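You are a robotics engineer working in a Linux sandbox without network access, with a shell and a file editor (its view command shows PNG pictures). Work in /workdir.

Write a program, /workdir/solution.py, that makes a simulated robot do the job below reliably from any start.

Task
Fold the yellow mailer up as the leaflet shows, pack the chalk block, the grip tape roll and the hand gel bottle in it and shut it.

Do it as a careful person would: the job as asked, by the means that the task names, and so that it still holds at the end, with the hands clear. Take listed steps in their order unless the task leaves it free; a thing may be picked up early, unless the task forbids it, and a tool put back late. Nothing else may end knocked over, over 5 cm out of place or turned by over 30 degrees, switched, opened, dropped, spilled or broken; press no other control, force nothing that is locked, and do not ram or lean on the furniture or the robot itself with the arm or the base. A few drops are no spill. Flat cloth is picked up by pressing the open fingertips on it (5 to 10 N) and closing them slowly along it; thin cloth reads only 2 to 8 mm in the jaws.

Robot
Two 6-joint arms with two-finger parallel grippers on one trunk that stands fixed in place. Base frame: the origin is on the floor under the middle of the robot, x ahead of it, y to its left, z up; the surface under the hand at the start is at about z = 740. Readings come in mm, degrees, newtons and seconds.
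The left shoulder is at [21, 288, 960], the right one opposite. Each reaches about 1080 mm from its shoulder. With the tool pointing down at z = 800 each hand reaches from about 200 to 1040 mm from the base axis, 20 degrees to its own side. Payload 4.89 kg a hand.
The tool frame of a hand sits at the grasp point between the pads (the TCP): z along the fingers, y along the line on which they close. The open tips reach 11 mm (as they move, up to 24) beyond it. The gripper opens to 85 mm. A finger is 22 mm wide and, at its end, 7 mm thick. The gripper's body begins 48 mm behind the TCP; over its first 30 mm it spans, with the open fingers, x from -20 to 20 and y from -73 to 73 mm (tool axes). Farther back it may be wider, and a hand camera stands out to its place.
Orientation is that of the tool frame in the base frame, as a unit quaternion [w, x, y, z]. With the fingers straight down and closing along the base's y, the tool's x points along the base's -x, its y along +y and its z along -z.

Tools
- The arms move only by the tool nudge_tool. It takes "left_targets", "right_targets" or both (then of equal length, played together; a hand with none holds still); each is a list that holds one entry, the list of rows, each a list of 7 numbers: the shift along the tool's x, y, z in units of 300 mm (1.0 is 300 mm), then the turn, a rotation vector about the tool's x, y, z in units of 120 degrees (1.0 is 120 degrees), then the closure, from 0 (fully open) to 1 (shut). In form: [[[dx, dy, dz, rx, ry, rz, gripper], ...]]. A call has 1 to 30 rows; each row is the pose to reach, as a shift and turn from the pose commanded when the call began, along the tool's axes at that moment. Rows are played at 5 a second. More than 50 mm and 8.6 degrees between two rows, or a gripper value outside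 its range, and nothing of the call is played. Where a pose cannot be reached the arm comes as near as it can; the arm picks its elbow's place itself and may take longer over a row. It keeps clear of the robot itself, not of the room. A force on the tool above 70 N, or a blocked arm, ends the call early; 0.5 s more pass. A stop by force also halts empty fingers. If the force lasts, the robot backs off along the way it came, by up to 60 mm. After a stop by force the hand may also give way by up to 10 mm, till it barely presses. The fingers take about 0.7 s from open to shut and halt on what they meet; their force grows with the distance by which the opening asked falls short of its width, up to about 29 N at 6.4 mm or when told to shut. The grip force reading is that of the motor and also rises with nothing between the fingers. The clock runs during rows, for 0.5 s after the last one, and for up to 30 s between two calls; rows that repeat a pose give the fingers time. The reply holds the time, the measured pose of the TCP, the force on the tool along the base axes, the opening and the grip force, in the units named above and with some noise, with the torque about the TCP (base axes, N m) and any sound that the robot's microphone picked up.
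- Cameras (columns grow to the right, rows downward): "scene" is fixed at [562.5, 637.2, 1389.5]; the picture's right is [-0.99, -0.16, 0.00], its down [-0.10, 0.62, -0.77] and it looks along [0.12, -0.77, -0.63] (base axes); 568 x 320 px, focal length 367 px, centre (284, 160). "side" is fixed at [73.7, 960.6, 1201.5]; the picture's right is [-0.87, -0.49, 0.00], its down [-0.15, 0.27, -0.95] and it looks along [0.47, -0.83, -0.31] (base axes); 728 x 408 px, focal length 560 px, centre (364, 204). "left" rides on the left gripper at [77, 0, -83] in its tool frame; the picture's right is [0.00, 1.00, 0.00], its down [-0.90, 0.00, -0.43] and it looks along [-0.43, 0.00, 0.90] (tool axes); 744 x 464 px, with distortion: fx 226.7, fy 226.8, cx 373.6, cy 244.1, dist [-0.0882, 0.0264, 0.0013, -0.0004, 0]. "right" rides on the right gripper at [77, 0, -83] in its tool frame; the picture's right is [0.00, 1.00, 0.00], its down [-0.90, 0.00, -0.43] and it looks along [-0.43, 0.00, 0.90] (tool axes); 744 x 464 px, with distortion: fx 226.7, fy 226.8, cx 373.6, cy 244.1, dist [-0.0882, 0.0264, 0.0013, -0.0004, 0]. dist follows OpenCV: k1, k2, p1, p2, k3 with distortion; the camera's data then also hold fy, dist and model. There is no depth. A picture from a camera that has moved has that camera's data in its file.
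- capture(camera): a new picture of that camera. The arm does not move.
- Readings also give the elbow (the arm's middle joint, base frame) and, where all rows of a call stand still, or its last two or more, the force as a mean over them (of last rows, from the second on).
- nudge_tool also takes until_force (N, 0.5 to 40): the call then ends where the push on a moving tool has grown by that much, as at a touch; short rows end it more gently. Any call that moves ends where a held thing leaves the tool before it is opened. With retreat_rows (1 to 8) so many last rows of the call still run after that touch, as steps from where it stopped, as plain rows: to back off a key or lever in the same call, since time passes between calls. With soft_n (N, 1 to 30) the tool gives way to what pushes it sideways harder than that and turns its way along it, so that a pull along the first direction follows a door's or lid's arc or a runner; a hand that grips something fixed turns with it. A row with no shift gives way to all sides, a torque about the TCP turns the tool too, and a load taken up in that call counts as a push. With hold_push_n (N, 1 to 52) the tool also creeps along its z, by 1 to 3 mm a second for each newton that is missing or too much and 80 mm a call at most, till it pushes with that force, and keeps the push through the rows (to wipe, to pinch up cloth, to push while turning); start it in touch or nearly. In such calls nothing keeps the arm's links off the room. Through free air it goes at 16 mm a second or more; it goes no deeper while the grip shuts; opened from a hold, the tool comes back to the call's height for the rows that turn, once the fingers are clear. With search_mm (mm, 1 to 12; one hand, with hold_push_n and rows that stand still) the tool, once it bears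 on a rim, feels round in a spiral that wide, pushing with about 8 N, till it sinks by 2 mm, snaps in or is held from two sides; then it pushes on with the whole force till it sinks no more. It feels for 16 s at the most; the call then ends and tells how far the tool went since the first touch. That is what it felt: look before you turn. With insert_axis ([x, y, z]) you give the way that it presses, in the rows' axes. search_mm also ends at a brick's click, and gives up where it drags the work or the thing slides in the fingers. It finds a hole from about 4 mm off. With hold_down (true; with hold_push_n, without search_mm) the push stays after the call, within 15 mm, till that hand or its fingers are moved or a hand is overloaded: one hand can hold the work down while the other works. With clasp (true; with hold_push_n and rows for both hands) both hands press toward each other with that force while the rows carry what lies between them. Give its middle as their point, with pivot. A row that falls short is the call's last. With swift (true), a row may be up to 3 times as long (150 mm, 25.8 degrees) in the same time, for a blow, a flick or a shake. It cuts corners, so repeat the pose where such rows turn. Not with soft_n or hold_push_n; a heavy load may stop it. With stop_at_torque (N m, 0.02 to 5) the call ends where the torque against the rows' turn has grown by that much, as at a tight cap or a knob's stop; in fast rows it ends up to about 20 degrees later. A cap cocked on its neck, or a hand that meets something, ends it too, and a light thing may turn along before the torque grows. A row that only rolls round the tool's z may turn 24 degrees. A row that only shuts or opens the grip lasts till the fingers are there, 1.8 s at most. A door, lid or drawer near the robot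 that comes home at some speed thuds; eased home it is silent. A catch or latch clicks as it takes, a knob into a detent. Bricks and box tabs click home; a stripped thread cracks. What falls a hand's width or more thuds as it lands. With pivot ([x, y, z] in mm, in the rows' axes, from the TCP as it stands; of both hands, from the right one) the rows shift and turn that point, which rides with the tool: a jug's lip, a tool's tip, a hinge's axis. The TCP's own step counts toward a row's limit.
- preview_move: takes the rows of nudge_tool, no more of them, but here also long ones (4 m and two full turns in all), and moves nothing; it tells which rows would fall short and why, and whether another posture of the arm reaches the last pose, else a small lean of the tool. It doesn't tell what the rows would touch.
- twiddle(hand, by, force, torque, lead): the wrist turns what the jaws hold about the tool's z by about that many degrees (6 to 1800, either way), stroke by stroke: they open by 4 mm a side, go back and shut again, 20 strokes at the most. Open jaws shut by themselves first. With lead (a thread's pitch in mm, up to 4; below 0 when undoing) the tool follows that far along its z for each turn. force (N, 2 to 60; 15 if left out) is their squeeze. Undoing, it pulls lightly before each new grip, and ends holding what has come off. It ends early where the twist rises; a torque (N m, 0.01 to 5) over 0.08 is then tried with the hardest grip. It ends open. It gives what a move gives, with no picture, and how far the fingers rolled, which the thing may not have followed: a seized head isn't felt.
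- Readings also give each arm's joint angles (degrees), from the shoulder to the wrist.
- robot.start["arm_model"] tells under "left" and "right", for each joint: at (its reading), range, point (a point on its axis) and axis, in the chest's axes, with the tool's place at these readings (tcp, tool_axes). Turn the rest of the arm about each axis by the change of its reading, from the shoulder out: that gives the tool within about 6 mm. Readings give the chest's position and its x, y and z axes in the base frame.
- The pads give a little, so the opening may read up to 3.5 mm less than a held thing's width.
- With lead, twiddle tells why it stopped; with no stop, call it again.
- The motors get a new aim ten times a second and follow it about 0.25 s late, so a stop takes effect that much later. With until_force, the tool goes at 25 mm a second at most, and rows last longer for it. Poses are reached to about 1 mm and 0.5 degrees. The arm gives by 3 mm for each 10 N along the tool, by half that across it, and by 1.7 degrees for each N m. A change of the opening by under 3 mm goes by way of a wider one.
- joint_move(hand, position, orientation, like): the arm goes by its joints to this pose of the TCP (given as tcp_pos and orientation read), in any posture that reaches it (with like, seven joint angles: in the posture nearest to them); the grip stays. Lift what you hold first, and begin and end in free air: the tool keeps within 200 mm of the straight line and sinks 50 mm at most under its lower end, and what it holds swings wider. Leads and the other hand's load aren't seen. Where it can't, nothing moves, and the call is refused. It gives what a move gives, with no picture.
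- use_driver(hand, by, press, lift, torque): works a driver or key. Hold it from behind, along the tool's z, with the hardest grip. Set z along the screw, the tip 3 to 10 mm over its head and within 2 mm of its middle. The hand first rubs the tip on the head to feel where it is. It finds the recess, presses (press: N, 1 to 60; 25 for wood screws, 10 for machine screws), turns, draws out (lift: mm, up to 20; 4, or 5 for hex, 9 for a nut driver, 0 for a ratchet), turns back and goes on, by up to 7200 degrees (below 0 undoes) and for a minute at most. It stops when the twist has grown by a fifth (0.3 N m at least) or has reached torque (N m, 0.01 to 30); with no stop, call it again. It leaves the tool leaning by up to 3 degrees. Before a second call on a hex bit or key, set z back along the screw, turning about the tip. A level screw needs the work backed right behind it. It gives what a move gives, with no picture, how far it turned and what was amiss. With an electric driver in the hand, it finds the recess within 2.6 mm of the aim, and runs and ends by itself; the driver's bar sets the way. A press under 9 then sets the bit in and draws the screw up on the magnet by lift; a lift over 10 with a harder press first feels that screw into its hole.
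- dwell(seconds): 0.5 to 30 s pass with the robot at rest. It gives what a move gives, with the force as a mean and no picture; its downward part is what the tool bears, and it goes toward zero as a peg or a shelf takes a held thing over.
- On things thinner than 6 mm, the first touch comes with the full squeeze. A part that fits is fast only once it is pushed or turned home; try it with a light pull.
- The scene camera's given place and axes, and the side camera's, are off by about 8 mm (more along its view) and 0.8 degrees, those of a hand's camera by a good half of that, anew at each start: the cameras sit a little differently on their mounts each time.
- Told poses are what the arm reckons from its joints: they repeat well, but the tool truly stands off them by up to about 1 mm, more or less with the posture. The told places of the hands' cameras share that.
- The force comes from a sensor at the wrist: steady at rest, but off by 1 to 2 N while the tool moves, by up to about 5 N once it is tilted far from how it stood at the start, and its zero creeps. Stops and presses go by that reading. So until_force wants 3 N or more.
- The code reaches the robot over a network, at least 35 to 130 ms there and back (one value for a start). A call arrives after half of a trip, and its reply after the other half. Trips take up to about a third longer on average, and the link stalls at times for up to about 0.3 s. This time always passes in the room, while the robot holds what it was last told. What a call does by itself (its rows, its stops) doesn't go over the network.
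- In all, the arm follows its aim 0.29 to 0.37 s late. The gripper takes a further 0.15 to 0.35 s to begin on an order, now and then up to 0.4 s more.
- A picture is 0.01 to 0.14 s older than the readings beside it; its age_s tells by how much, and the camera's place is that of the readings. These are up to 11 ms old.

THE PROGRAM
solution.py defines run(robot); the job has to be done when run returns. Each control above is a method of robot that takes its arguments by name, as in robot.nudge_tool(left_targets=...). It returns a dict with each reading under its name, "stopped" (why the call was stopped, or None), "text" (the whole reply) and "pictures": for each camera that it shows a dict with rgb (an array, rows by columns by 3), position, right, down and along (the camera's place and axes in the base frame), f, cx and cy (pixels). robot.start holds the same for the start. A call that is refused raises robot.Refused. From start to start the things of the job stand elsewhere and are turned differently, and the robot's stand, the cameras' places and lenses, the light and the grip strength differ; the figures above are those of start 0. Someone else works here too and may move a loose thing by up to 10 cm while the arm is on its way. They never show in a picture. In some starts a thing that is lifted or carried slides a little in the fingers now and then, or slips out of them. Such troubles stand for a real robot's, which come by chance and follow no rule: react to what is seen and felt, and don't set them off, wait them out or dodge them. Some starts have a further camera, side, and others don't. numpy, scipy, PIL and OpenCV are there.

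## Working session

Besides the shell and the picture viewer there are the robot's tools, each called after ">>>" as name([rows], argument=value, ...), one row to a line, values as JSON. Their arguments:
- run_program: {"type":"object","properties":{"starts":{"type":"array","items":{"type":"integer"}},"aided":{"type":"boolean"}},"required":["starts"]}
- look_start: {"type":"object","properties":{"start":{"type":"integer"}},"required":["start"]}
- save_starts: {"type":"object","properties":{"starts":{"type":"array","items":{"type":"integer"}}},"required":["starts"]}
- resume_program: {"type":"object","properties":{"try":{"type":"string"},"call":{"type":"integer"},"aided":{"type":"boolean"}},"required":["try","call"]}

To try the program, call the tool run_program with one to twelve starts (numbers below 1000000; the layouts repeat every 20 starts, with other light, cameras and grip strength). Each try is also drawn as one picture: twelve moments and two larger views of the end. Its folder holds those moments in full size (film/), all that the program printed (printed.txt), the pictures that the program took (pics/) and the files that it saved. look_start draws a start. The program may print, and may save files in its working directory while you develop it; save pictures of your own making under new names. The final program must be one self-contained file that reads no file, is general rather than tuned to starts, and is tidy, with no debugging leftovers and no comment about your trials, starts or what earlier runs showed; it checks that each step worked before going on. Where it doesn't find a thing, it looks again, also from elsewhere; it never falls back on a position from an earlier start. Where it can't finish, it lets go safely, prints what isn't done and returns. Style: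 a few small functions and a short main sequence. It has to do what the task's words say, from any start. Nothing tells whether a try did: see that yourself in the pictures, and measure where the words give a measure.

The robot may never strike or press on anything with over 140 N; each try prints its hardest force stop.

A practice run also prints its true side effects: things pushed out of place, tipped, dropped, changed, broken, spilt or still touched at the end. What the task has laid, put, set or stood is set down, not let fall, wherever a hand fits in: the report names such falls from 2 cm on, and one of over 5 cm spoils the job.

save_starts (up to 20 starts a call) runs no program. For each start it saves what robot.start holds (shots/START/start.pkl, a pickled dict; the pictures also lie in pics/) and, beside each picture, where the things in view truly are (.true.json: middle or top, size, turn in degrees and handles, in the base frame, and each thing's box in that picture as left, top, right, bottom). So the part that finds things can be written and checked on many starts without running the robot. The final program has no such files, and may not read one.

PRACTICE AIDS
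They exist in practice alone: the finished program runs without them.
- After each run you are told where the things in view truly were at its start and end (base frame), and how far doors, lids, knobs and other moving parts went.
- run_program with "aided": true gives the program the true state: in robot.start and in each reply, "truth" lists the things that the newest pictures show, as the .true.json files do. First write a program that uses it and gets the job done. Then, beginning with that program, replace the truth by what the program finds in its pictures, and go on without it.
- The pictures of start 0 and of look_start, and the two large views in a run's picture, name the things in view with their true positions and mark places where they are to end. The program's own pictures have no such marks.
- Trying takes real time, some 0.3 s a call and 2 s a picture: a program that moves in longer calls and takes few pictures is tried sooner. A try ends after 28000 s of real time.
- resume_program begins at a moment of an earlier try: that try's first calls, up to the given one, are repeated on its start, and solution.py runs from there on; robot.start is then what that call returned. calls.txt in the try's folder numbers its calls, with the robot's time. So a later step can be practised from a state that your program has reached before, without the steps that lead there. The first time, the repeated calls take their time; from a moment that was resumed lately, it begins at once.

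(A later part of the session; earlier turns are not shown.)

>>> run_program(starts=[22,33,10,5], aided=true)

```text
start 22: the program ran to its end; ended at 598 s after 262 calls; force stops 0; side effects: none; picture: runs/042_start22/film.png
truly, at the start (base frame, mm): yellow mailer middle [547.0, 188.0, 741.0], turned -98.0 degrees; chalk block middle [816.0, -147.0, 755.0], turned 84.0 degrees; yellow mailer inside top [551.0, 187.0, 743.0], turned -98.0 degrees; grip tape roll middle [683.0, -44.0, 752.0], turned -45.0 degrees; hand gel bottle middle [630.0, -189.0, 751.0], turned -89.0 degrees; vinyl hand weight middle [506.0, -340.0, 761.0], turned 0.0 degrees; vinyl hand weight middle [594.0, -340.0, 764.0], turned 0.0 degrees; yellow mailer left outer wall middle [566.0, 313.0, 741.0], turned to -0.0 degrees (shut 90.0, open 0.0); yellow mailer left back ear middle [649.0, 295.0, 741.0], turned to 0.0 degrees (shut 90.0, open 0.0); yellow mailer left wall top middle [570.0, 343.0, 741.0], turned to 0.0 degrees (shut 90.0, open 0.0); vinyl hand weight middle [682.0, -340.0, 761.0], turned 0.0 degrees; yellow mailer back wall middle [633.0, 175.0, 741.0], turned to -0.0 degrees (shut 90.0, open 0.0); yellow mailer left front ear middle [481.0, 320.0, 741.0], turned to -0.0 degrees (shut 90.0, open 0.0); yellow mailer left inner wall middle [574.0, 373.0, 741.0], turned to 0.0 degrees (shut 90.0, open 0.0); yellow mailer front wall middle [462.0, 200.0, 741.0], turned to 0.0 degrees (shut 90.0, open 0.0); thumb nut middle [550.0, -454.0, 749.0], turned -90.0 degrees
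truly, at the end (base frame, mm): yellow mailer middle [546.0, 197.0, 741.0], turned -91.0 degrees; chalk block middle [557.0, 207.0, 758.0], turned 0.0 degrees; yellow mailer inside top [550.0, 197.0, 743.0], turned -91.0 degrees; grip tape roll middle [544.0, 147.0, 755.0], turned 14.0 degrees; hand gel bottle middle [558.0, 256.0, 754.0], turned 178.0 degrees; yellow mailer left wall top middle [547.0, 292.0, 797.0], turned to 88.8 degrees (shut 90.0, open 0.0); yellow mailer right wall top middle [545.0, 101.0, 797.0], turned to 87.5 degrees (shut 90.0, open 0.0); yellow mailer left front ear middle [512.0, 292.0, 770.0], turned to 89.5 degrees (shut 90.0, open 0.0); yellow mailer right front ear middle [510.0, 102.0, 770.0], turned to 89.5 degrees (shut 90.0, open 0.0); yellow mailer left outer wall middle [547.0, 295.0, 769.0], turned to 89.5 degrees (shut 90.0, open 0.0); yellow mailer right outer wall middle [545.0, 98.0, 769.0], turned to 89.5 degrees (shut 90.0, open 0.0); yellow mailer left lid wing middle [547.0, 284.0, 774.0], turned to 88.9 degrees (shut 90.0, open 0.0); yellow mailer left inner wall middle [547.0, 288.0, 770.0], turned to 90.4 degrees (shut 90.0, open 0.0); yellow mailer right lid wing middle [545.0, 109.0, 774.0], turned to 88.9 degrees (shut 90.0, open 0.0); yellow mailer right inner wall middle [545.0, 105.0, 770.0], turned to 91.8 degrees (shut 90.0, open 0.0); yellow mailer left back ear middle [580.0, 291.0, 767.0], turned to 89.5 degrees (shut 90.0, open 0.0)
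truly, parts that move: yellow mailer left outer wall turns from 90 (shut) to 0 (open) degrees: -0 at the start, -0 to 90.4 on the way, 89.5 at the end; yellow mailer left back ear turns from 90 (shut) to 0 (open) degrees: 0 at the start, -27.8 to 144.4 on the way, 89.5 at the end; yellow mailer left wall top turns from 90 (shut) to 0 (open) degrees: 0 at the start, 0 to 94.9 on the way, 88.8 at the end; yellow mailer back wall turns from 90 (shut) to 0 (open) degrees: -0 at the start, -0.4 to 147.8 on the way, 91.4 at the end; yellow mailer left front ear turns from 90 (shut) to 0 (open) degrees: -0 at the start, -30.2 to 144.9 on the way, 89.5 at the end; yellow mailer left inner wall turns from 90 (shut) to 0 (open) degrees: 0 at the start, 0 to 100.2 on the way, 90.4 at the end; yellow mailer front wall turns from 90 (shut) to 0 (open) degrees: 0 at the start, -0.1 to 147.3 on the way, 85.1 at the end; yellow mailer right back ear turns from 90 (shut) to 0 (open) degrees: 0 at the start, -27.8 to 146.6 on the way, 89.5 at the end

start 33: the program ran to its end; ended at 437 s after 181 calls; force stops 0; side effects: none; picture: runs/042_start33/film.png
truly, at the start (base frame, mm): yellow mailer middle [727.0, 62.0, 741.0], turned -74.0 degrees; chalk block middle [694.0, -302.0, 755.0], turned -5.0 degrees; yellow mailer inside top [731.0, 63.0, 743.0], turned -74.0 degrees; grip tape roll middle [923.0, -282.0, 752.0], turned -81.0 degrees; hand gel bottle middle [824.0, -198.0, 751.0], turned 158.0 degrees; yellow mailer left front ear middle [612.0, 155.0, 741.0], turned to -0.0 degrees (shut 90.0, open 0.0); yellow mailer left outer wall middle [693.0, 183.0, 741.0], turned to -0.0 degrees (shut 90.0, open 0.0); yellow mailer left wall top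 middle [684.0, 213.0, 741.0], turned to 0.0 degrees (shut 90.0, open 0.0); yellow mailer left inner wall middle [676.0, 242.0, 741.0], turned to 0.0 degrees (shut 90.0, open 0.0); yellow mailer front wall middle [645.0, 38.0, 741.0], turned to 0.0 degrees (shut 90.0, open 0.0); yellow mailer left back ear middle [776.0, 201.0, 741.0], turned to 0.0 degrees (shut 90.0, open 0.0); vinyl hand weight middle [606.0, -440.0, 761.0], turned 0.0 degrees; yellow mailer back wall middle [811.0, 86.0, 741.0], turned to -0.0 degrees (shut 90.0, open 0.0); vinyl hand weight middle [694.0, -440.0, 764.0], turned 0.0 degrees; yellow mailer left lid wing middle [864.0, 212.0, 741.0], turned to 0.0 degrees (shut 90.0, open 0.0); yellow mailer right front ear middle [679.0, -78.0, 741.0], turned to -0.0 degrees (shut 90.0, open 0.0)
truly, at the end (base frame, mm): yellow mailer middle [563.0, 12.0, 741.0], turned -88.0 degrees; chalk block middle [694.0, -302.0, 755.0], turned -5.0 degrees; yellow mailer inside top [567.0, 12.0, 743.0], turned -88.0 degrees; grip tape roll middle [923.0, -282.0, 752.0], turned -81.0 degrees; hand gel bottle middle [824.0, -198.0, 751.0], turned 158.0 degrees; yellow mailer tuck flap middle [633.0, 14.0, 935.0], turned to 0.5 degrees (shut 90.0, open 0.0); yellow mailer lid middle [629.0, 14.0, 854.0], turned to 0.4 degrees (shut 90.0, open 0.0); yellow mailer left lid wing middle [625.0, 121.0, 855.0], turned to 0.0 degrees (shut 90.0, open 0.0); yellow mailer right lid wing middle [633.0, -93.0, 855.0], turned to 0.2 degrees (shut 90.0, open 0.0); yellow mailer left inner wall middle [558.0, 165.0, 780.0], turned to 42.0 degrees (shut 90.0, open 0.0); yellow mailer front wall middle [505.0, 10.0, 769.0], turned to 90.1 degrees (shut 90.0, open 0.0);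 yellow mailer right wall top middle [567.0, -83.0, 797.0], turned to 87.0 degrees (shut 90.0, open 0.0); yellow mailer left front ear middle [525.0, 116.0, 768.0], turned to 66.4 degrees (shut 90.0, open 0.0); yellow mailer back wall middle [624.0, 14.0, 769.0], turned to 86.5 degrees (shut 90.0, open 0.0); yellow mailer left back ear middle [595.0, 112.0, 769.0], turned to 81.8 degrees (shut 90.0, open 0.0); yellow mailer left wall top middle [558.0, 167.0, 750.0], turned to 50.1 degrees (shut 90.0, open 0.0)
truly, parts that move: yellow mailer left front ear turns from 90 (shut) to 0 (open) degrees: -0 at the start, -29.6 to 144.8 on the way, 66.4 at the end; yellow mailer left outer wall turns from 90 (shut) to 0 (open) degrees: -0 at the start, -0.3 to 90.4 on the way, 6 at the end; yellow mailer left wall top turns from 90 (shut) to 0 (open) degrees: 0 at the start, 0 to 92.6 on the way, 50.1 at the end; yellow mailer left inner wall turns from 90 (shut) to 0 (open) degrees: 0 at the start, 0 to 79.5 on the way, 42 at the end; yellow mailer front wall turns from 90 (shut) to 0 (open) degrees: 0 at the start, -0.1 to 147.2 on the way, 90.1 at the end; yellow mailer left back ear turns from 90 (shut) to 0 (open) degrees: 0 at the start, -29 to 145.6 on the way, 81.8 at the end; yellow mailer back wall turns from 90 (shut) to 0 (open) degrees: -0 at the start, -0.4 to 148.3 on the way, 86.5 at the end; yellow mailer left lid wing turns from 90 (shut) to 0 (open) degrees: 0 at the start, 0 to 0 on the way, 0 at the end

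start 10: the program ran to its end; ended at 443 s after 179 calls; force stops 0; side effects: none; picture: runs/042_start10/film.png
truly, at the start (base frame, mm): yellow mailer middle [560.0, 189.0, 741.0], turned -112.0 degrees; chalk block middle [684.0, -58.0, 755.0], turned -162.0 degrees; yellow mailer inside top [564.0, 187.0, 743.0], turned -112.0 degrees; grip tape roll middle [811.0, -66.0, 752.0], turned -85.0 degrees; hand gel bottle middle [560.0, -152.0, 751.0], turned -52.0 degrees; vinyl hand weight middle [544.0, -290.0, 764.0], turned 0.0 degrees; yellow mailer left outer wall middle [607.0, 306.0, 741.0], turned to -0.0 degrees (shut 90.0, open 0.0); yellow mailer left wall top middle [618.0, 335.0, 741.0], turned to 0.0 degrees (shut 90.0, open 0.0); yellow mailer left inner wall middle [630.0, 363.0, 741.0], turned to 0.0 degrees (shut 90.0, open 0.0); vinyl hand weight middle [632.0, -290.0, 761.0], turned 0.0 degrees; vinyl hand weight middle [456.0, -290.0, 761.0], turned 0.0 degrees; yellow mailer left front ear middle [526.0, 333.0, 741.0], turned to -0.0 degrees (shut 90.0, open 0.0); yellow mailer left back ear middle [684.0, 270.0, 741.0], turned to 0.0 degrees (shut 90.0, open 0.0); yellow mailer right inner wall middle [491.0, 15.0, 741.0], turned to 0.0 degrees (shut 90.0, open 0.0); yellow mailer right wall top middle [502.0, 43.0, 741.0], turned to 0.0 degrees (shut 90.0, open 0.0); yellow mailer right back ear middle [595.0, 45.0, 741.0], turned to 0.0 degrees (shut 90.0, open 0.0)
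truly, at the end (base frame, mm): yellow mailer middle [409.0, -100.0, 741.0], turned -90.0 degrees; chalk block middle [684.0, -58.0, 755.0], turned -162.0 degrees; yellow mailer inside top [413.0, -100.0, 743.0], turned -90.0 degrees; grip tape roll middle [811.0, -66.0, 752.0], turned -85.0 degrees; hand gel bottle middle [560.0, -152.0, 751.0], turned -52.0 degrees; yellow mailer tuck flap middle [480.0, -101.0, 935.0], turned to 0.7 degrees (shut 90.0, open 0.0); yellow mailer lid middle [475.0, -101.0, 854.0], turned to 0.1 degrees (shut 90.0, open 0.0); yellow mailer left lid wing middle [476.0, 6.0, 855.0], turned to -0.0 degrees (shut 90.0, open 0.0); yellow mailer right lid wing middle [475.0, -208.0, 855.0], turned to 0.3 degrees (shut 90.0, open 0.0); yellow mailer left inner wall middle [410.0, 79.0, 772.0], turned to 6.2 degrees (shut 90.0, open 0.0); yellow mailer right wall top middle [409.0, -196.0, 797.0], turned to 86.6 degrees (shut 90.0, open 0.0); yellow mailer front wall middle [351.0, -100.0, 769.0], turned to 90.2 degrees (shut 90.0, open 0.0); yellow mailer left front ear middle [377.0, -1.0, 768.0], turned to 79.4 degrees (shut 90.0, open 0.0); yellow mailer left back ear middle [445.0, -2.0, 769.0], turned to 82.1 degrees (shut 90.0, open 0.0); yellow mailer back wall middle [470.0, -101.0, 769.0], turned to 86.6 degrees (shut 90.0, open 0.0); yellow mailer left wall top middle [410.0, 55.0, 754.0], turned to 19.0 degrees (shut 90.0, open 0.0)
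truly, parts that move: yellow mailer left outer wall turns from 90 (shut) to 0 (open) degrees: -0 at the start, -0.3 to 90.3 on the way, 11.5 at the end; yellow mailer left wall top turns from 90 (shut) to 0 (open) degrees: 0 at the start, -0.7 to 112.9 on the way, 19 at the end; yellow mailer left inner wall turns from 90 (shut) to 0 (open) degrees: 0 at the start, 0 to 24.8 on the way, 6.2 at the end; yellow mailer left front ear turns from 90 (shut) to 0 (open) degrees: -0 at the start, -36.9 to 144.3 on the way, 79.4 at the end; yellow mailer left back ear turns from 90 (shut) to 0 (open) degrees: 0 at the start, -27.8 to 145.9 on the way, 82.1 at the end; yellow mailer right inner wall turns from 90 (shut) to 0 (open) degrees: 0 at the start, 0 to 109 on the way, 92.6 at the end; yellow mailer right wall top turns from 90 (shut) to 0 (open) degrees: 0 at the start, 0 to 97.5 on the way, 86.6 at the end; yellow mailer right back ear turns from 90 (shut) to 0 (open) degrees: 0 at the start, -27.8 to 146 on the way, 89.5 at the end

start 5: the program ran to its end; ended at 432 s after 194 calls; force stops 0; side effects: none; picture: runs/042_start5/film.png
truly, at the start (base frame, mm): yellow mailer middle [736.0, 240.0, 741.0], turned -84.0 degrees; chalk block middle [644.0, -88.0, 755.0], turned -65.0 degrees; yellow mailer inside top [740.0, 240.0, 743.0], turned -84.0 degrees; grip tape roll middle [768.0, -119.0, 752.0], turned -16.0 degrees; hand gel bottle middle [888.0, 3.0, 751.0], turned -40.0 degrees; vinyl hand weight middle [694.0, -290.0, 764.0], turned 0.0 degrees; vinyl hand weight middle [606.0, -290.0, 761.0], turned 0.0 degrees; vinyl hand weight middle [782.0, -290.0, 761.0], turned 0.0 degrees; thumb nut middle [650.0, -404.0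, 749.0], turned -90.0 degrees; thumb nut middle [738.0, -404.0, 749.0], turned -90.0 degrees; vinyl hand weight middle [870.0, -290.0, 764.0], turned 0.0 degrees; yellow mailer left front ear middle [639.0, 352.0, 741.0], turned to -0.0 degrees (shut 90.0, open 0.0); yellow mailer left outer wall middle [724.0, 365.0, 741.0], turned to -0.0 degrees (shut 90.0, open 0.0); yellow mailer left wall top middle [721.0, 396.0, 741.0], turned to 0.0 degrees (shut 90.0, open 0.0); yellow mailer front wall middle [650.0, 232.0, 741.0], turned to 0.0 degrees (shut 90.0, open 0.0); yellow mailer left inner wall middle [718.0, 426.0, 741.0], turned to 0.0 degrees (shut 90.0, open 0.0)
truly, at the end (base frame, mm): yellow mailer middle [625.0, 161.0, 741.0], turned -90.0 degrees; chalk block middle [644.0, -88.0, 755.0], turned -65.0 degrees; yellow mailer inside top [629.0, 161.0, 743.0], turned -90.0 degrees; grip tape roll middle [768.0, -119.0, 752.0], turned -16.0 degrees; hand gel bottle middle [897.0, -2.0, 760.0], turned -42.0 degrees; yellow mailer tuck flap middle [699.0, 161.0, 935.0], turned to 0.4 degrees (shut 90.0, open 0.0); yellow mailer right lid wing middle [693.0, 54.0, 855.0], turned to 0.3 degrees (shut 90.0, open 0.0); yellow mailer lid middle [693.0, 161.0, 854.0], turned to 0.5 degrees (shut 90.0, open 0.0); yellow mailer right wall top middle [625.0, 65.0, 797.0], turned to 84.5 degrees (shut 90.0, open 0.0); yellow mailer left lid wing middle [693.0, 268.0, 855.0], turned to 0.1 degrees (shut 90.0, open 0.0); yellow mailer right back ear middle [661.0, 66.0, 770.0], turned to 89.5 degrees (shut 90.0, open 0.0); yellow mailer left wall top middle [625.0, 256.0, 797.0], turned to 87.2 degrees (shut 90.0, open 0.0); yellow mailer back wall middle [687.0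, 161.0, 769.0], turned to 85.4 degrees (shut 90.0, open 0.0); yellow mailer right inner wall middle [625.0, 69.0, 770.0], turned to 94.7 degrees (shut 90.0, open 0.0); yellow mailer right outer wall middle [625.0, 62.0, 769.0], turned to 89.5 degrees (shut 90.0, open 0.0); yellow mailer left front ear middle [590.0, 256.0, 770.0], turned to 89.5 degrees (shut 90.0, open 0.0)
truly, parts that move: yellow mailer left front ear turns from 90 (shut) to 0 (open) degrees: -0 at the start, -27.9 to 143.8 on the way, 89.5 at the end; yellow mailer left outer wall turns from 90 (shut) to 0 (open) degrees: -0 at the start, -0 to 90.4 on the way, 89.4 at the end; yellow mailer left wall top turns from 90 (shut) to 0 (open) degrees: 0 at the start, 0 to 95.6 on the way, 87.2 at the end; yellow mailer front wall turns from 90 (shut) to 0 (open) degrees: 0 at the start, -0.1 to 146.8 on the way, 85.4 at the end; yellow mailer left inner wall turns from 90 (shut) to 0 (open) degrees: 0 at the start, 0 to 109.7 on the way, 92.1 at the end; yellow mailer left back ear turns from 90 (shut) to 0 (open) degrees: 0 at the start, -24.4 to 145.9 on the way, 89.5 at the end; yellow mailer right outer wall turns from 90 (shut) to 0 (open) degrees: -0 at the start, -0.2 to 90.4 on the way, 89.5 at the end; yellow mailer right wall top turns from 90 (shut) to 0 (open) degrees: 0 at the start, 0 to 94.3 on the way, 84.5 at the end
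```

```bash
cd /workdir; for s in 22 33 10 5; do echo == $s; grep -E "back more|back done|back nudged|side up|side over|astride|pinched|slid|pressed|click|Not done|stopped" runs/042_start$s/log.txt | grep -v "changed by" | sed -E 's/\.0([],])/\1/g; s/ +/ /g; s/ (lid|[lr]lwing|tflap)=-?[0-9]+//g; s/ \[[0-9]+, -?[0-9]+, 74[0-2]\].*//; s/d\[[^]]*\] //' | cut -c1-170; done
```

```text
== 22
#43 back more t84 | r [145 2 3] F[-1.5 1.2 23.2] g0 | l [-1 22 26] d[-1. 2.3 6. ] F[-0.7 2.1 18.4] g0 | bwall=144 lbear=-16 rbear=-16 rwtop=1
#48 back done t107 | bwall=88 rbear=-13 rwtop=1
#102 back nudged t231 | r [118 72 120] F[-1. 0.7 0.1] g0 | bwall=90 fwall=84 lbear=82 lfear=82 rbear=83
#110 side up t249 | r [110 -44 66] F[ 2.6 -0.1 -0.4] g0 | bwall=86 fwall=85 lbear=82 lfear=82 rbear=90 rfear=90 riwall=3 rowall=90 rwtop=5
#111 side over t255 | r [52 -5 68] F[-0.2 0. 1.8] g0 | bwall=85 fwall=85 lbear=82 lfear=82 rbear=90 rfear=90 riwall=13 rowall=90 rwtop=68
#112 astride t260 | r [80 -5 24] F[-2. 1.1 1.2] g52 | bwall=86 fwall=86 lbear=82 lfear=82 rbear=89 rfear=89 riwall=36 rowall=87 rwtop=90
 #115: heard: click, click
 #115: stopped in row 15 (right hand): the held thing left the tool; the commanded pose is now the measured one
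#116 pinched t270 | r [95 -5 10] F[-0.1 0.1 0.5] g9 | bwall=86 fwall=86 lfear=81 rbear=90 rfear=90 riwall=100 rowall=90 rwtop=80
#117 slid t272 | r [94 -4 5] F[ 2.1 -1.6 13.7] g9 | bwall=86 fwall=86 lfear=81 rbear=90 rfear=90 riwall=100 rowall=90 rwtop=80
#121 pressed t280 | r [94 10 58] F[-0.4 -4. 19.8] g0 | fwall=86 lfear=81 rbear=90 rfear=90 riwall=91 rowall=90 rwtop=88
#139 side up t317 | l [-110 -44 65] F[-0.4 1.6 1.9] g0 | bwall=86 fwall=85 lfear=89 liwall=3 lowall=88 lwtop=4 rbear=90 rfear=90 riwall=91 rowall=89 rwtop=88
#140 side over t323 | l [-52 -5 67] F[0.3 0.7 2.4] g0 | bwall=86 fwall=85 lfear=90 liwall=13 lowall=90 lwtop=67 rbear=90 rfear=90 riwall=91 rowall=89 rwtop=88
#141 astride t328 | l [-80 -5 23] F[2. 0.4 1.2] g52 | fwall=85 lbear=89 lfear=89 liwall=35 lowall=88 lwtop=93 rbear=90 rfear=90 riwall=91 rowall=89 rwtop=88
 #144: heard: click, click
#144 pinched t337 | l [-95 -5 10] F[ 0.5 -0.3 0.5] g9 | fwall=85 lbear=90 lfear=90 liwall=100 lowall=90 lwtop=80 rfear=90 riwall=91 rwtop=88
#145 slid t339 | l [-95 -4 5] F[ 0.8 -0.2 13.2] g9 | fwall=85 lbear=90 lfear=90 liwall=100 lowall=90 lwtop=80 rfear=90 riwall=91 rwtop=88
#149 pressed t347 | l [-94 10 58] F[ 0.4 -5.7 22.3] g0 | lbear=90 lfear=90 liwall=90 lowall=90 lwtop=90 rfear=90 riwall=91 rwtop=88
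#235 wall pressed t544 | r [104 0 56] F[-0.2 1.6 18.4] g0 | bwall=90 fwall=85 rbear=90 rfear=90 riwall=92 rowall=90 rwtop=87
 #250: stopped in row 3 (left hand): the held thing left the tool; the commanded pose is now the measured one
== 33
#52 back more t96 | r [145 1 4] F[-0. 0.5 24.8] g0 | l [-1 22 29] d[-0.8 2.4 7.3] F[-0.2 1.5 17.6] g0 | bwall=146 lbear=-20 rbear=-20 rwtop=1
#57 back done t119 | bwall=88 rbear=-14 rwtop=1
#111 back nudged t241 | r [118 72 120] F[ 0.7 -0.9 0.8] g0 | bwall=90 fwall=84 lbear=82 lfear=82 rbear=82
#119 side up t259 | r [110 -44 66] F[ 1.7 -2.4 -0.6] g0 | bwall=85 fwall=85 lbear=82 lfear=82 rbear=89 rfear=89 riwall=3 rowall=89 rwtop=4
#120 side over t264 | r [53 -5 68] F[-0.6 0.6 1.9] g0 | bwall=85 fwall=84 lbear=82 lfear=82 rbear=90 rfear=90 riwall=13 rowall=90 rwtop=68
#121 astride t269 | r [80 -6 25] F[ 0.1 -0.8 2.7] g53 | bwall=85 fwall=85 lbear=82 lfear=82 rbear=89 rfear=89 riwall=31 rowall=88 rwtop=95
#124 pinched t278 | r [94 -5 13] F[-1.2 -1.3 8.8] g9 | fwall=86 lfear=81 rbear=90 rfear=90 riwall=109 rowall=90 rwtop=72
 #125: heard: click, click
#125 slid t280 | r [94 -4 9] F[ 0.4 -2.1 19.9] g9 | bwall=86 fwall=86 lfear=81 rbear=90 rfear=90 riwall=100 rowall=90 rwtop=80
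#129 pressed t288 | r [94 10 59] F[ 0.6 -6.1 21.4] g0 | fwall=86 lfear=81 rbear=90 rfear=90 riwall=92 rowall=90 rwtop=87
#144 side up t319 | l [-111 -45 65] F[-0.5 -0.1 0. ] g0 | bwall=86 fwall=86 lfear=90 liwall=3 lowall=90 lwtop=4 rbear=90 rfear=90 riwall=92 rowall=90 rwtop=87
#145 side over t324 | l [-53 -5 68] F[0. 0.4 2.5] g0 | bwall=86 fwall=86 lfear=90 liwall=12 lowall=90 lwtop=68 rbear=90 rfear=90 riwall=92 rowall=90 rwtop=87
#146 astride t329 | l [-79 -4 30] F[ 6. -0.2 13.8] g57 | fwall=86 lbear=86 lfear=86 liwall=43 lowall=65 lwtop=72 rbear=90 rfear=90 riwall=92 rowall=90 rwtop=87
#149 pinched t342 | l [-95 -3 19] F[ 0.5 -0.5 14.1] g50 | lbear=86 lfear=86 liwall=38 lowall=64 lwtop=76 rfear=90 riwall=92 rowall=90 rwtop=87 [562, 90, 749] -90.0
#150 pinched t351 | l [-95 -3 18] F[ 2.5 0.3 15.6] g49 | lbear=86 lfear=86 liwall=35 lowall=61 lwtop=79 rfear=90 riwall=92 rowall=90 rwtop=87 [562, 89, 746] -90.0
#151 pinched t360 | l [-95 -3 18] F[ 2.6 0.1 18. ] g49 | lbear=86 lfear=86 liwall=35 lowall=60 lwtop=80 rfear=90 riwall=92 rowall=90 rwtop=87 [561, 88, 746] -91.0
#152 pinched t369 | l [-95 -3 18] F[ 2. 0.1 18.3] g49 | lbear=85 lfear=85 liwall=34 lowall=59 lwtop=80 rfear=90 riwall=92 rowall=90 rwtop=87 [561, 88, 747] -91.0
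 #153: stopped in row 6 (left hand): the held thing left the tool; the commanded pose is now the measured one
 #156: stopped in row 23 (left hand): the held thing left the tool; the commanded pose is now the measured one
#157 astride t381 | l [-81 -5 24] F[-0.5 -1.1 2.7] g56 | bwall=86 fwall=87 lbear=82 lfear=78 liwall=33 lowall=23 lwtop=93 rwtop=87
#160 pinched t389 | l [-92 -3 18] F[ 7.6 -0.8 18.1] g41 | bwall=86 fwall=89 lbear=82 lfear=56 liwall=49 lwtop=81 rwtop=87
#161 pinched t393 | l [-92 -3 16] F[ 7.4 -0. 19.4] g42 | bwall=86 fwall=91 lbear=82 lfear=56 liwall=65 lwtop=67 rwtop=87
#162 pinched t398 | l [-92 -3 15] F[ 7.7 0. 18.1] g42 | bwall=86 fwall=91 lbear=82 lfear=56 liwall=75 lowall=2 lwtop=57 rwtop=87 [564, 38, 745] -90.0
#163 pinched t402 | l [-92 -3 15] F[ 7.3 0.2 18.6] g42 | bwall=86 fwall=91 lbear=82 lfear=55 liwall=80 lowall=2 lwtop=53 rwtop=87 [564, 37, 745] -89.0
 #165: stopped in row 3 (left hand): the held thing left the tool; the commanded pose is now the measured one
#167 astride t412 | l [-80 -5 23] F[ 0.7 -0.2 0.3] g52 | bwall=86 fwall=91 lbear=82 lfear=64 liwall=43 lowall=3 lwtop=50 rwtop=87
#170 pinched t420 | l [-94 -5 10] F[ 1.3 0.3 -0.1] g6 | bwall=86 fwall=90 lbear=82 lfear=51 liwall=42 lowall=4 lwtop=50 rwtop=87
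#171 slid t423 | l [-94 -5 3] F[-0.1 -1.2 6.6] g6 | bwall=86 fwall=90 lbear=82 lfear=65 liwall=42 lwtop=50 rwtop=87
#175 pressed t430 | l [-95 10 49] F[-0.1 -0.1 0.8] g0 | bwall=86 fwall=90 lbear=82 lfear=66 liwall=42 lowall=6 lwtop=50 rwtop=87
Not done: the mailer is not folded, not packed, not shut; the tabs of the left wall did not click home.
== 10
#52 back more t96 | r [144 2 3] F[-0. 0.7 25.7] g0 | l [-1 22 29] d[-0.7 2.3 5.3] F[-3.4 2.6 16.8] g0 | bwall=145 lbear=-20 rbear=-20 rwtop=2
#57 back done t119 | bwall=88 rbear=-13 rwtop=1
#111 back nudged t243 | r [118 72 120] F[ 0.2 -0.1 0.2] g0 | bwall=89 fwall=84 lbear=82 lfear=82 rbear=82
#119 side up t261 | r [110 -44 65] F[ 1.7 -1.7 -0.1] g0 | bwall=85 fwall=85 lbear=82 lfear=82 rbear=90 rfear=90 riwall=3 rowall=90 rwtop=4
#120 side over t267 | r [52 -5 67] F[-0. -0.8 0.9] g0 | bwall=85 fwall=85 lbear=82 lfear=82 rbear=90 rfear=90 riwall=13 rowall=90 rwtop=68
#121 astride t272 | r [80 -5 23] F[-1.7 0.2 0.4] g52 | bwall=86 fwall=86 lbear=82 lfear=82 rbear=89 rfear=89 riwall=31 rowall=88 rwtop=96
#124 pinched t281 | r [95 -6 10] F[ 0.3 -0.1 0.2] g9 | fwall=86 lfear=81 rbear=90 rfear=90 riwall=109 rowall=90 rwtop=71
 #125: heard: click, click
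#125 slid t283 | r [94 -5 7] F[ 3.6 -3.4 18.2] g9 | bwall=86 fwall=86 lfear=81 rbear=90 rfear=90 riwall=100 rowall=90 rwtop=81
#129 pressed t291 | r [93 11 58] F[ 0.1 -2.5 18.5] g0 | fwall=86 lfear=81 rbear=90 rfear=90 riwall=92 rowall=90 rwtop=87
#144 side up t327 | l [-109 -44 66] F[-1.5 0.3 0.7] g0 | bwall=86 fwall=85 lfear=90 liwall=3 lowall=90 lwtop=4 rbear=90 rfear=90 riwall=93 rowall=90 rwtop=87
#145 side over t332 | l [-52 -5 68] F[-0.4 0.1 2.3] g0 | bwall=86 fwall=85 lfear=90 liwall=13 lowall=90 lwtop=66 rbear=90 rfear=90 riwall=93 rowall=90 rwtop=87
#146 astride t337 | l [-78 -3 33] F[ 6.9 -1. 18.3] g60 | fwall=85 lbear=92 lfear=106 liwall=25 lowall=68 lwtop=86 rbear=90 rfear=90 riwall=93 rowall=90 rwtop=87
#149 pinched t350 | l [-94 -4 18] F[ 1.5 -0.2 9.6] g53 | fwall=86 lbear=86 lfear=93 liwall=20 lowall=63 lwtop=90 rfear=90 riwall=93 rwtop=87 [409, -34, 743] -91.0
#150 pinched t360 | l [-94 -4 17] F[ 2. -0.3 13.9] g53 | fwall=86 lbear=86 lfear=92 liwall=19 lowall=63 lwtop=91 rfear=90 riwall=93 rwtop=87 [409, -34, 744] -91.0
#151 pinched t368 | l [-94 -4 17] F[ 1.9 -0.6 14.7] g53 | fwall=86 lbear=86 lfear=91 liwall=19 lowall=62 lwtop=92 rfear=90 riwall=93 rwtop=87 [409, -34, 743] -91.0
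#152 pinched t377 | l [-94 -4 17] F[ 1.5 -0.8 14.7] g53 | lbear=86 lfear=90 liwall=19 lowall=62 lwtop=92 rfear=90 riwall=93 rowall=90 rwtop=87 [409, -35, 744] -91.0
 #154: stopped in row 3 (left hand): the held thing left the tool; the commanded pose is now the measured one
#156 astride t388 | l [-81 -5 23] F[-1.9 -0.5 3.9] g57 | bwall=87 fwall=86 lbear=82 lfear=79 liwall=17 lowall=28 lwtop=104 rwtop=87
#159 pinched t396 | l [-91 -4 17] F[ 6.7 -1.1 20.3] g42 | bwall=87 fwall=88 lbear=82 lfear=57 liwall=19 lwtop=107 rwtop=87
#160 pinched t401 | l [-92 -4 15] F[ 6.6 -0.3 19.2] g43 | bwall=87 fwall=90 lbear=82 lfear=58 liwall=17 lwtop=110 rwtop=87
#161 pinched t405 | l [-92 -4 14] F[ 6.4 -0.3 17.1] g44 | bwall=87 fwall=90 lbear=82 lfear=58 liwall=16 lwtop=112 rwtop=87
#162 pinched t409 | l [-92 -4 13] F[ 6.4 -0.9 16.9] g44 | bwall=87 fwall=90 lbear=82 lfear=58 liwall=15 lwtop=113 rwtop=87
#165 astride t419 | l [-80 -5 21] F[-0.3 0.1 1. ] g52 | bwall=87 fwall=90 lbear=82 lfear=65 liwall=4 lwtop=11 rwtop=87
#168 pinched t426 | l [-94 -5 7] F[-0.4 -0.5 1.2] g6 | bwall=87 fwall=90 lbear=82 lfear=65 liwall=6 lwtop=12 rwtop=87
#169 slid t429 | l [-95 -5 2] F[-2.8 -3.4 16.6] g7 | bwall=87 fwall=90 lbear=82 lfear=65 liwall=1 lwtop=-1 rwtop=87
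#173 pressed t437 | l [-95 10 46] F[-0.3 -0.2 0.4] g0 | bwall=87 fwall=90 lbear=82 lfear=79 liwall=6 lowall=12 lwtop=19 rwtop=87
Not done: the mailer is not folded, not packed, not shut; the tabs of the left wall did not click home.
== 5
#56 back more t105 | r [145 2 3] F[-3.1 -0.3 21.7] g0 | l [-1 22 28] d[-1.5 2.3 5.6] F[-3.1 2. 17.1] g0 | bwall=144 lbear=-16 rbear=-16 rwtop=1
#61 back done t129 | bwall=86 rbear=-11 rwtop=1
#115 back nudged t257 | r [119 72 120] F[-1.1 -0.3 0.6] g0 | bwall=89 fwall=84 lbear=82 lfear=81 rbear=82
#123 side up t276 | r [110 -44 65] F[0.6 0.2 1. ] g0 | bwall=84 fwall=84 lbear=82 lfear=81 rbear=90 rfear=90 riwall=3 rowall=90 rwtop=4
#124 side over t282 | r [52 -5 68] F[-0.9 0.9 2.5] g0 | bwall=84 fwall=84 lbear=82 lfear=81 rbear=90 rfear=90 riwall=13 rowall=90 rwtop=67
#125 astride t288 | r [80 -5 23] F[-2.8 -0.7 1.6] g52 | bwall=85 fwall=85 lbear=82 lfear=81 rbear=89 rfear=89 riwall=34 rowall=88 rwtop=93
 #127: stopped in row 6 (right hand): the held thing left the tool; the commanded pose is now the measured one
#129 pinched t298 | r [94 -4 13] F[-0.1 0.2 7.2] g9 | bwall=85 fwall=85 lfear=81 rbear=90 rfear=90 riwall=109 rowall=90 rwtop=71
 #130: heard: click, click
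#130 slid t300 | r [94 -4 7] F[ 1.2 0.1 13.6] g9 | bwall=85 fwall=85 lfear=81 rbear=90 rfear=90 riwall=100 rowall=90 rwtop=81
#134 pressed t308 | r [94 10 58] F[-0.8 -1.7 17.4] g0 | fwall=85 lfear=81 rbear=90 rfear=90 riwall=95 rowall=90 rwtop=84
#149 side up t342 | l [-110 -44 66] F[-2.1 -2.8 0.9] g0 | bwall=85 fwall=85 lfear=89 liwall=3 lowall=89 lwtop=4 rbear=90 rfear=90 riwall=95 rowall=90 rwtop=84
#150 side over t348 | l [-53 -5 68] F[0.4 0.4 2.3] g0 | bwall=85 fwall=85 lfear=90 liwall=13 lowall=90 lwtop=66 rbear=90 rfear=90 riwall=95 rowall=90 rwtop=84
#151 astride t353 | l [-80 -5 24] F[ 1.1 -0.9 2.5] g53 | fwall=85 lbear=89 lfear=89 liwall=37 lowall=87 lwtop=90 rbear=90 rfear=90 riwall=95 rowall=90 rwtop=84
#154 pinched t361 | l [-96 -5 12] F[ 0.3 -0.2 3.4] g9 | fwall=85 lbear=90 lfear=90 liwall=110 lowall=90 lwtop=70 rfear=90 riwall=95 rwtop=84
 #155: heard: click, click
#155 slid t364 | l [-96 -4 5] F[-0.3 -2.4 13.8] g9 | fwall=85 lbear=90 lfear=90 liwall=100 lowall=90 lwtop=80 rfear=90 riwall=95 rwtop=84
#159 pressed t372 | l [-95 10 57] F[-0.2 -5.1 21.8] g0 | lbear=90 lfear=90 liwall=92 lowall=90 lwtop=88 rfear=90 riwall=95 rwtop=84
 #172: stopped in row 9 (right hand): the held thing left the tool; the commanded pose is now the measured one
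Not done: the mailer is not packed, not shut; the hand gel bottle was not found.
```

```bash
cd /workdir; ./lt 042_start5 9 250; grep -A12 -E "^#(169|170|171|172|173|174) " runs/042_start5/texts.txt | grep -E "^#|right_(tcp|grip_w|wrist|grasp|orient)|heard|stopped" | cut -c1-150; ls runs/042_start5/pics | tail -24 | grep png | tr '\n' ' '
```

```text
#163 dragged t384 | l [-98 55 30] d[-0.9 0. 0. ] F[ 0.3 -1. -0.1] g10 | bwall=85 fwall=85 liwall=92 lwtop=88 rwtop=84 [625, 161, 742] -90.0
#167 seen [627. 159.6 -89.9] 130 [ 2. -1.4 0.1]
item hand gel bottle [888.1 3. 320.3] [888.7 3.2 318.7] ([888, 3, 751], -40.0)
#171 gripped t400 | r [157 262 16] d[0. 0.8 1.9] F[-0.8 -0.1 -0.7] g41 | bwall=85 fwall=85 liwall=92 lwtop=87 [625, 161, 741] -90.0
 #172: stopped in row 9 (right hand): the held thing left the tool; the commanded pose is now the measured one
#176 seen [627.1 162.5 -89.9] 79 [2.1 1.5 0.1]
#177 over t409 | r [-30 -1 87] d[-1.8 1.4 1.6] F[-0.5 0.1 0.3] g33 | bwall=85 fwall=85 liwall=92 lwtop=87 rwtop=84 [625, 161, 741] -90.0
Not done: the mailer is not packed, not shut; the hand gel bottle was not found.
#189 failed t428 | l [-197 -70 131] d[-0.2 0.6 0.8] F[-2.2 -0.7 0.7] g0 | r [ 92 110 242] d[-1.7 1.4 2.2] F[-0.3 -0.4 -0.3] g85 | liwall=92 lwtop=87 rwtop=84 [625, 161, 741] -90.0
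#169 capture taken
#170 nudge_tool t: 397.3
right_tcp_pos: [886.8, 3.1, 768.2]
right_orientation: [0.039, 0.349, 0.935, 0.041]
right_wrist_force: [0.1, 0.5, -0.2]
#171 nudge_tool t: 399.5
right_tcp_pos: [887.3, 2.1, 777.9]
right_orientation: [0.039, 0.349, 0.935, 0.041]
right_wrist_force: [-0.1, 0.8, -0.7]
#172 nudge_tool t: 401.9
right_tcp_pos: [815.5, -98.0, 846.6]
right_orientation: [0.037, 0.26, 0.964, 0.03]
right_wrist_force: [0.3, 0.2, -0.2]
#173 nudge_tool t: 403.9
right_tcp_pos: [625.8, -93.7, 848.6]
right_orientation: [0.025, 0.0, 1.0, 0.001]
right_wrist_force: [0.1, 0.8, -0.2]
#174 nudge_tool t: 405.4
right_tcp_pos: [626.1, -93.6, 848.5]
right_orientation: [0.024, 0.0, 1.0, 0.001]
right_wrist_force: [0.2, 0.5, 0.4]
203_right.png 209_left.png 210_right.png 214_right.png 216_right.png 218_right.png 220_right.png 222_right.png 224_right.png 225_left.png 226_right.png 227_scene.png 
```

```bash
cd /workdir; ./sheet 'runs/042_start5/pics/2[012][038]_right.png' 2 744; grep -A22 -E "^#(172) " runs/042_start5/texts.txt | grep -E "right_gr|stopped|heard"; cat runs/042_start5/printed.txt | tail -5
```

```text
right_grip_width: 33.1
right_grasp_force: 0.1
stopped in row 9 (right hand): the held thing left the tool; the commanded pose is now the measured one
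```

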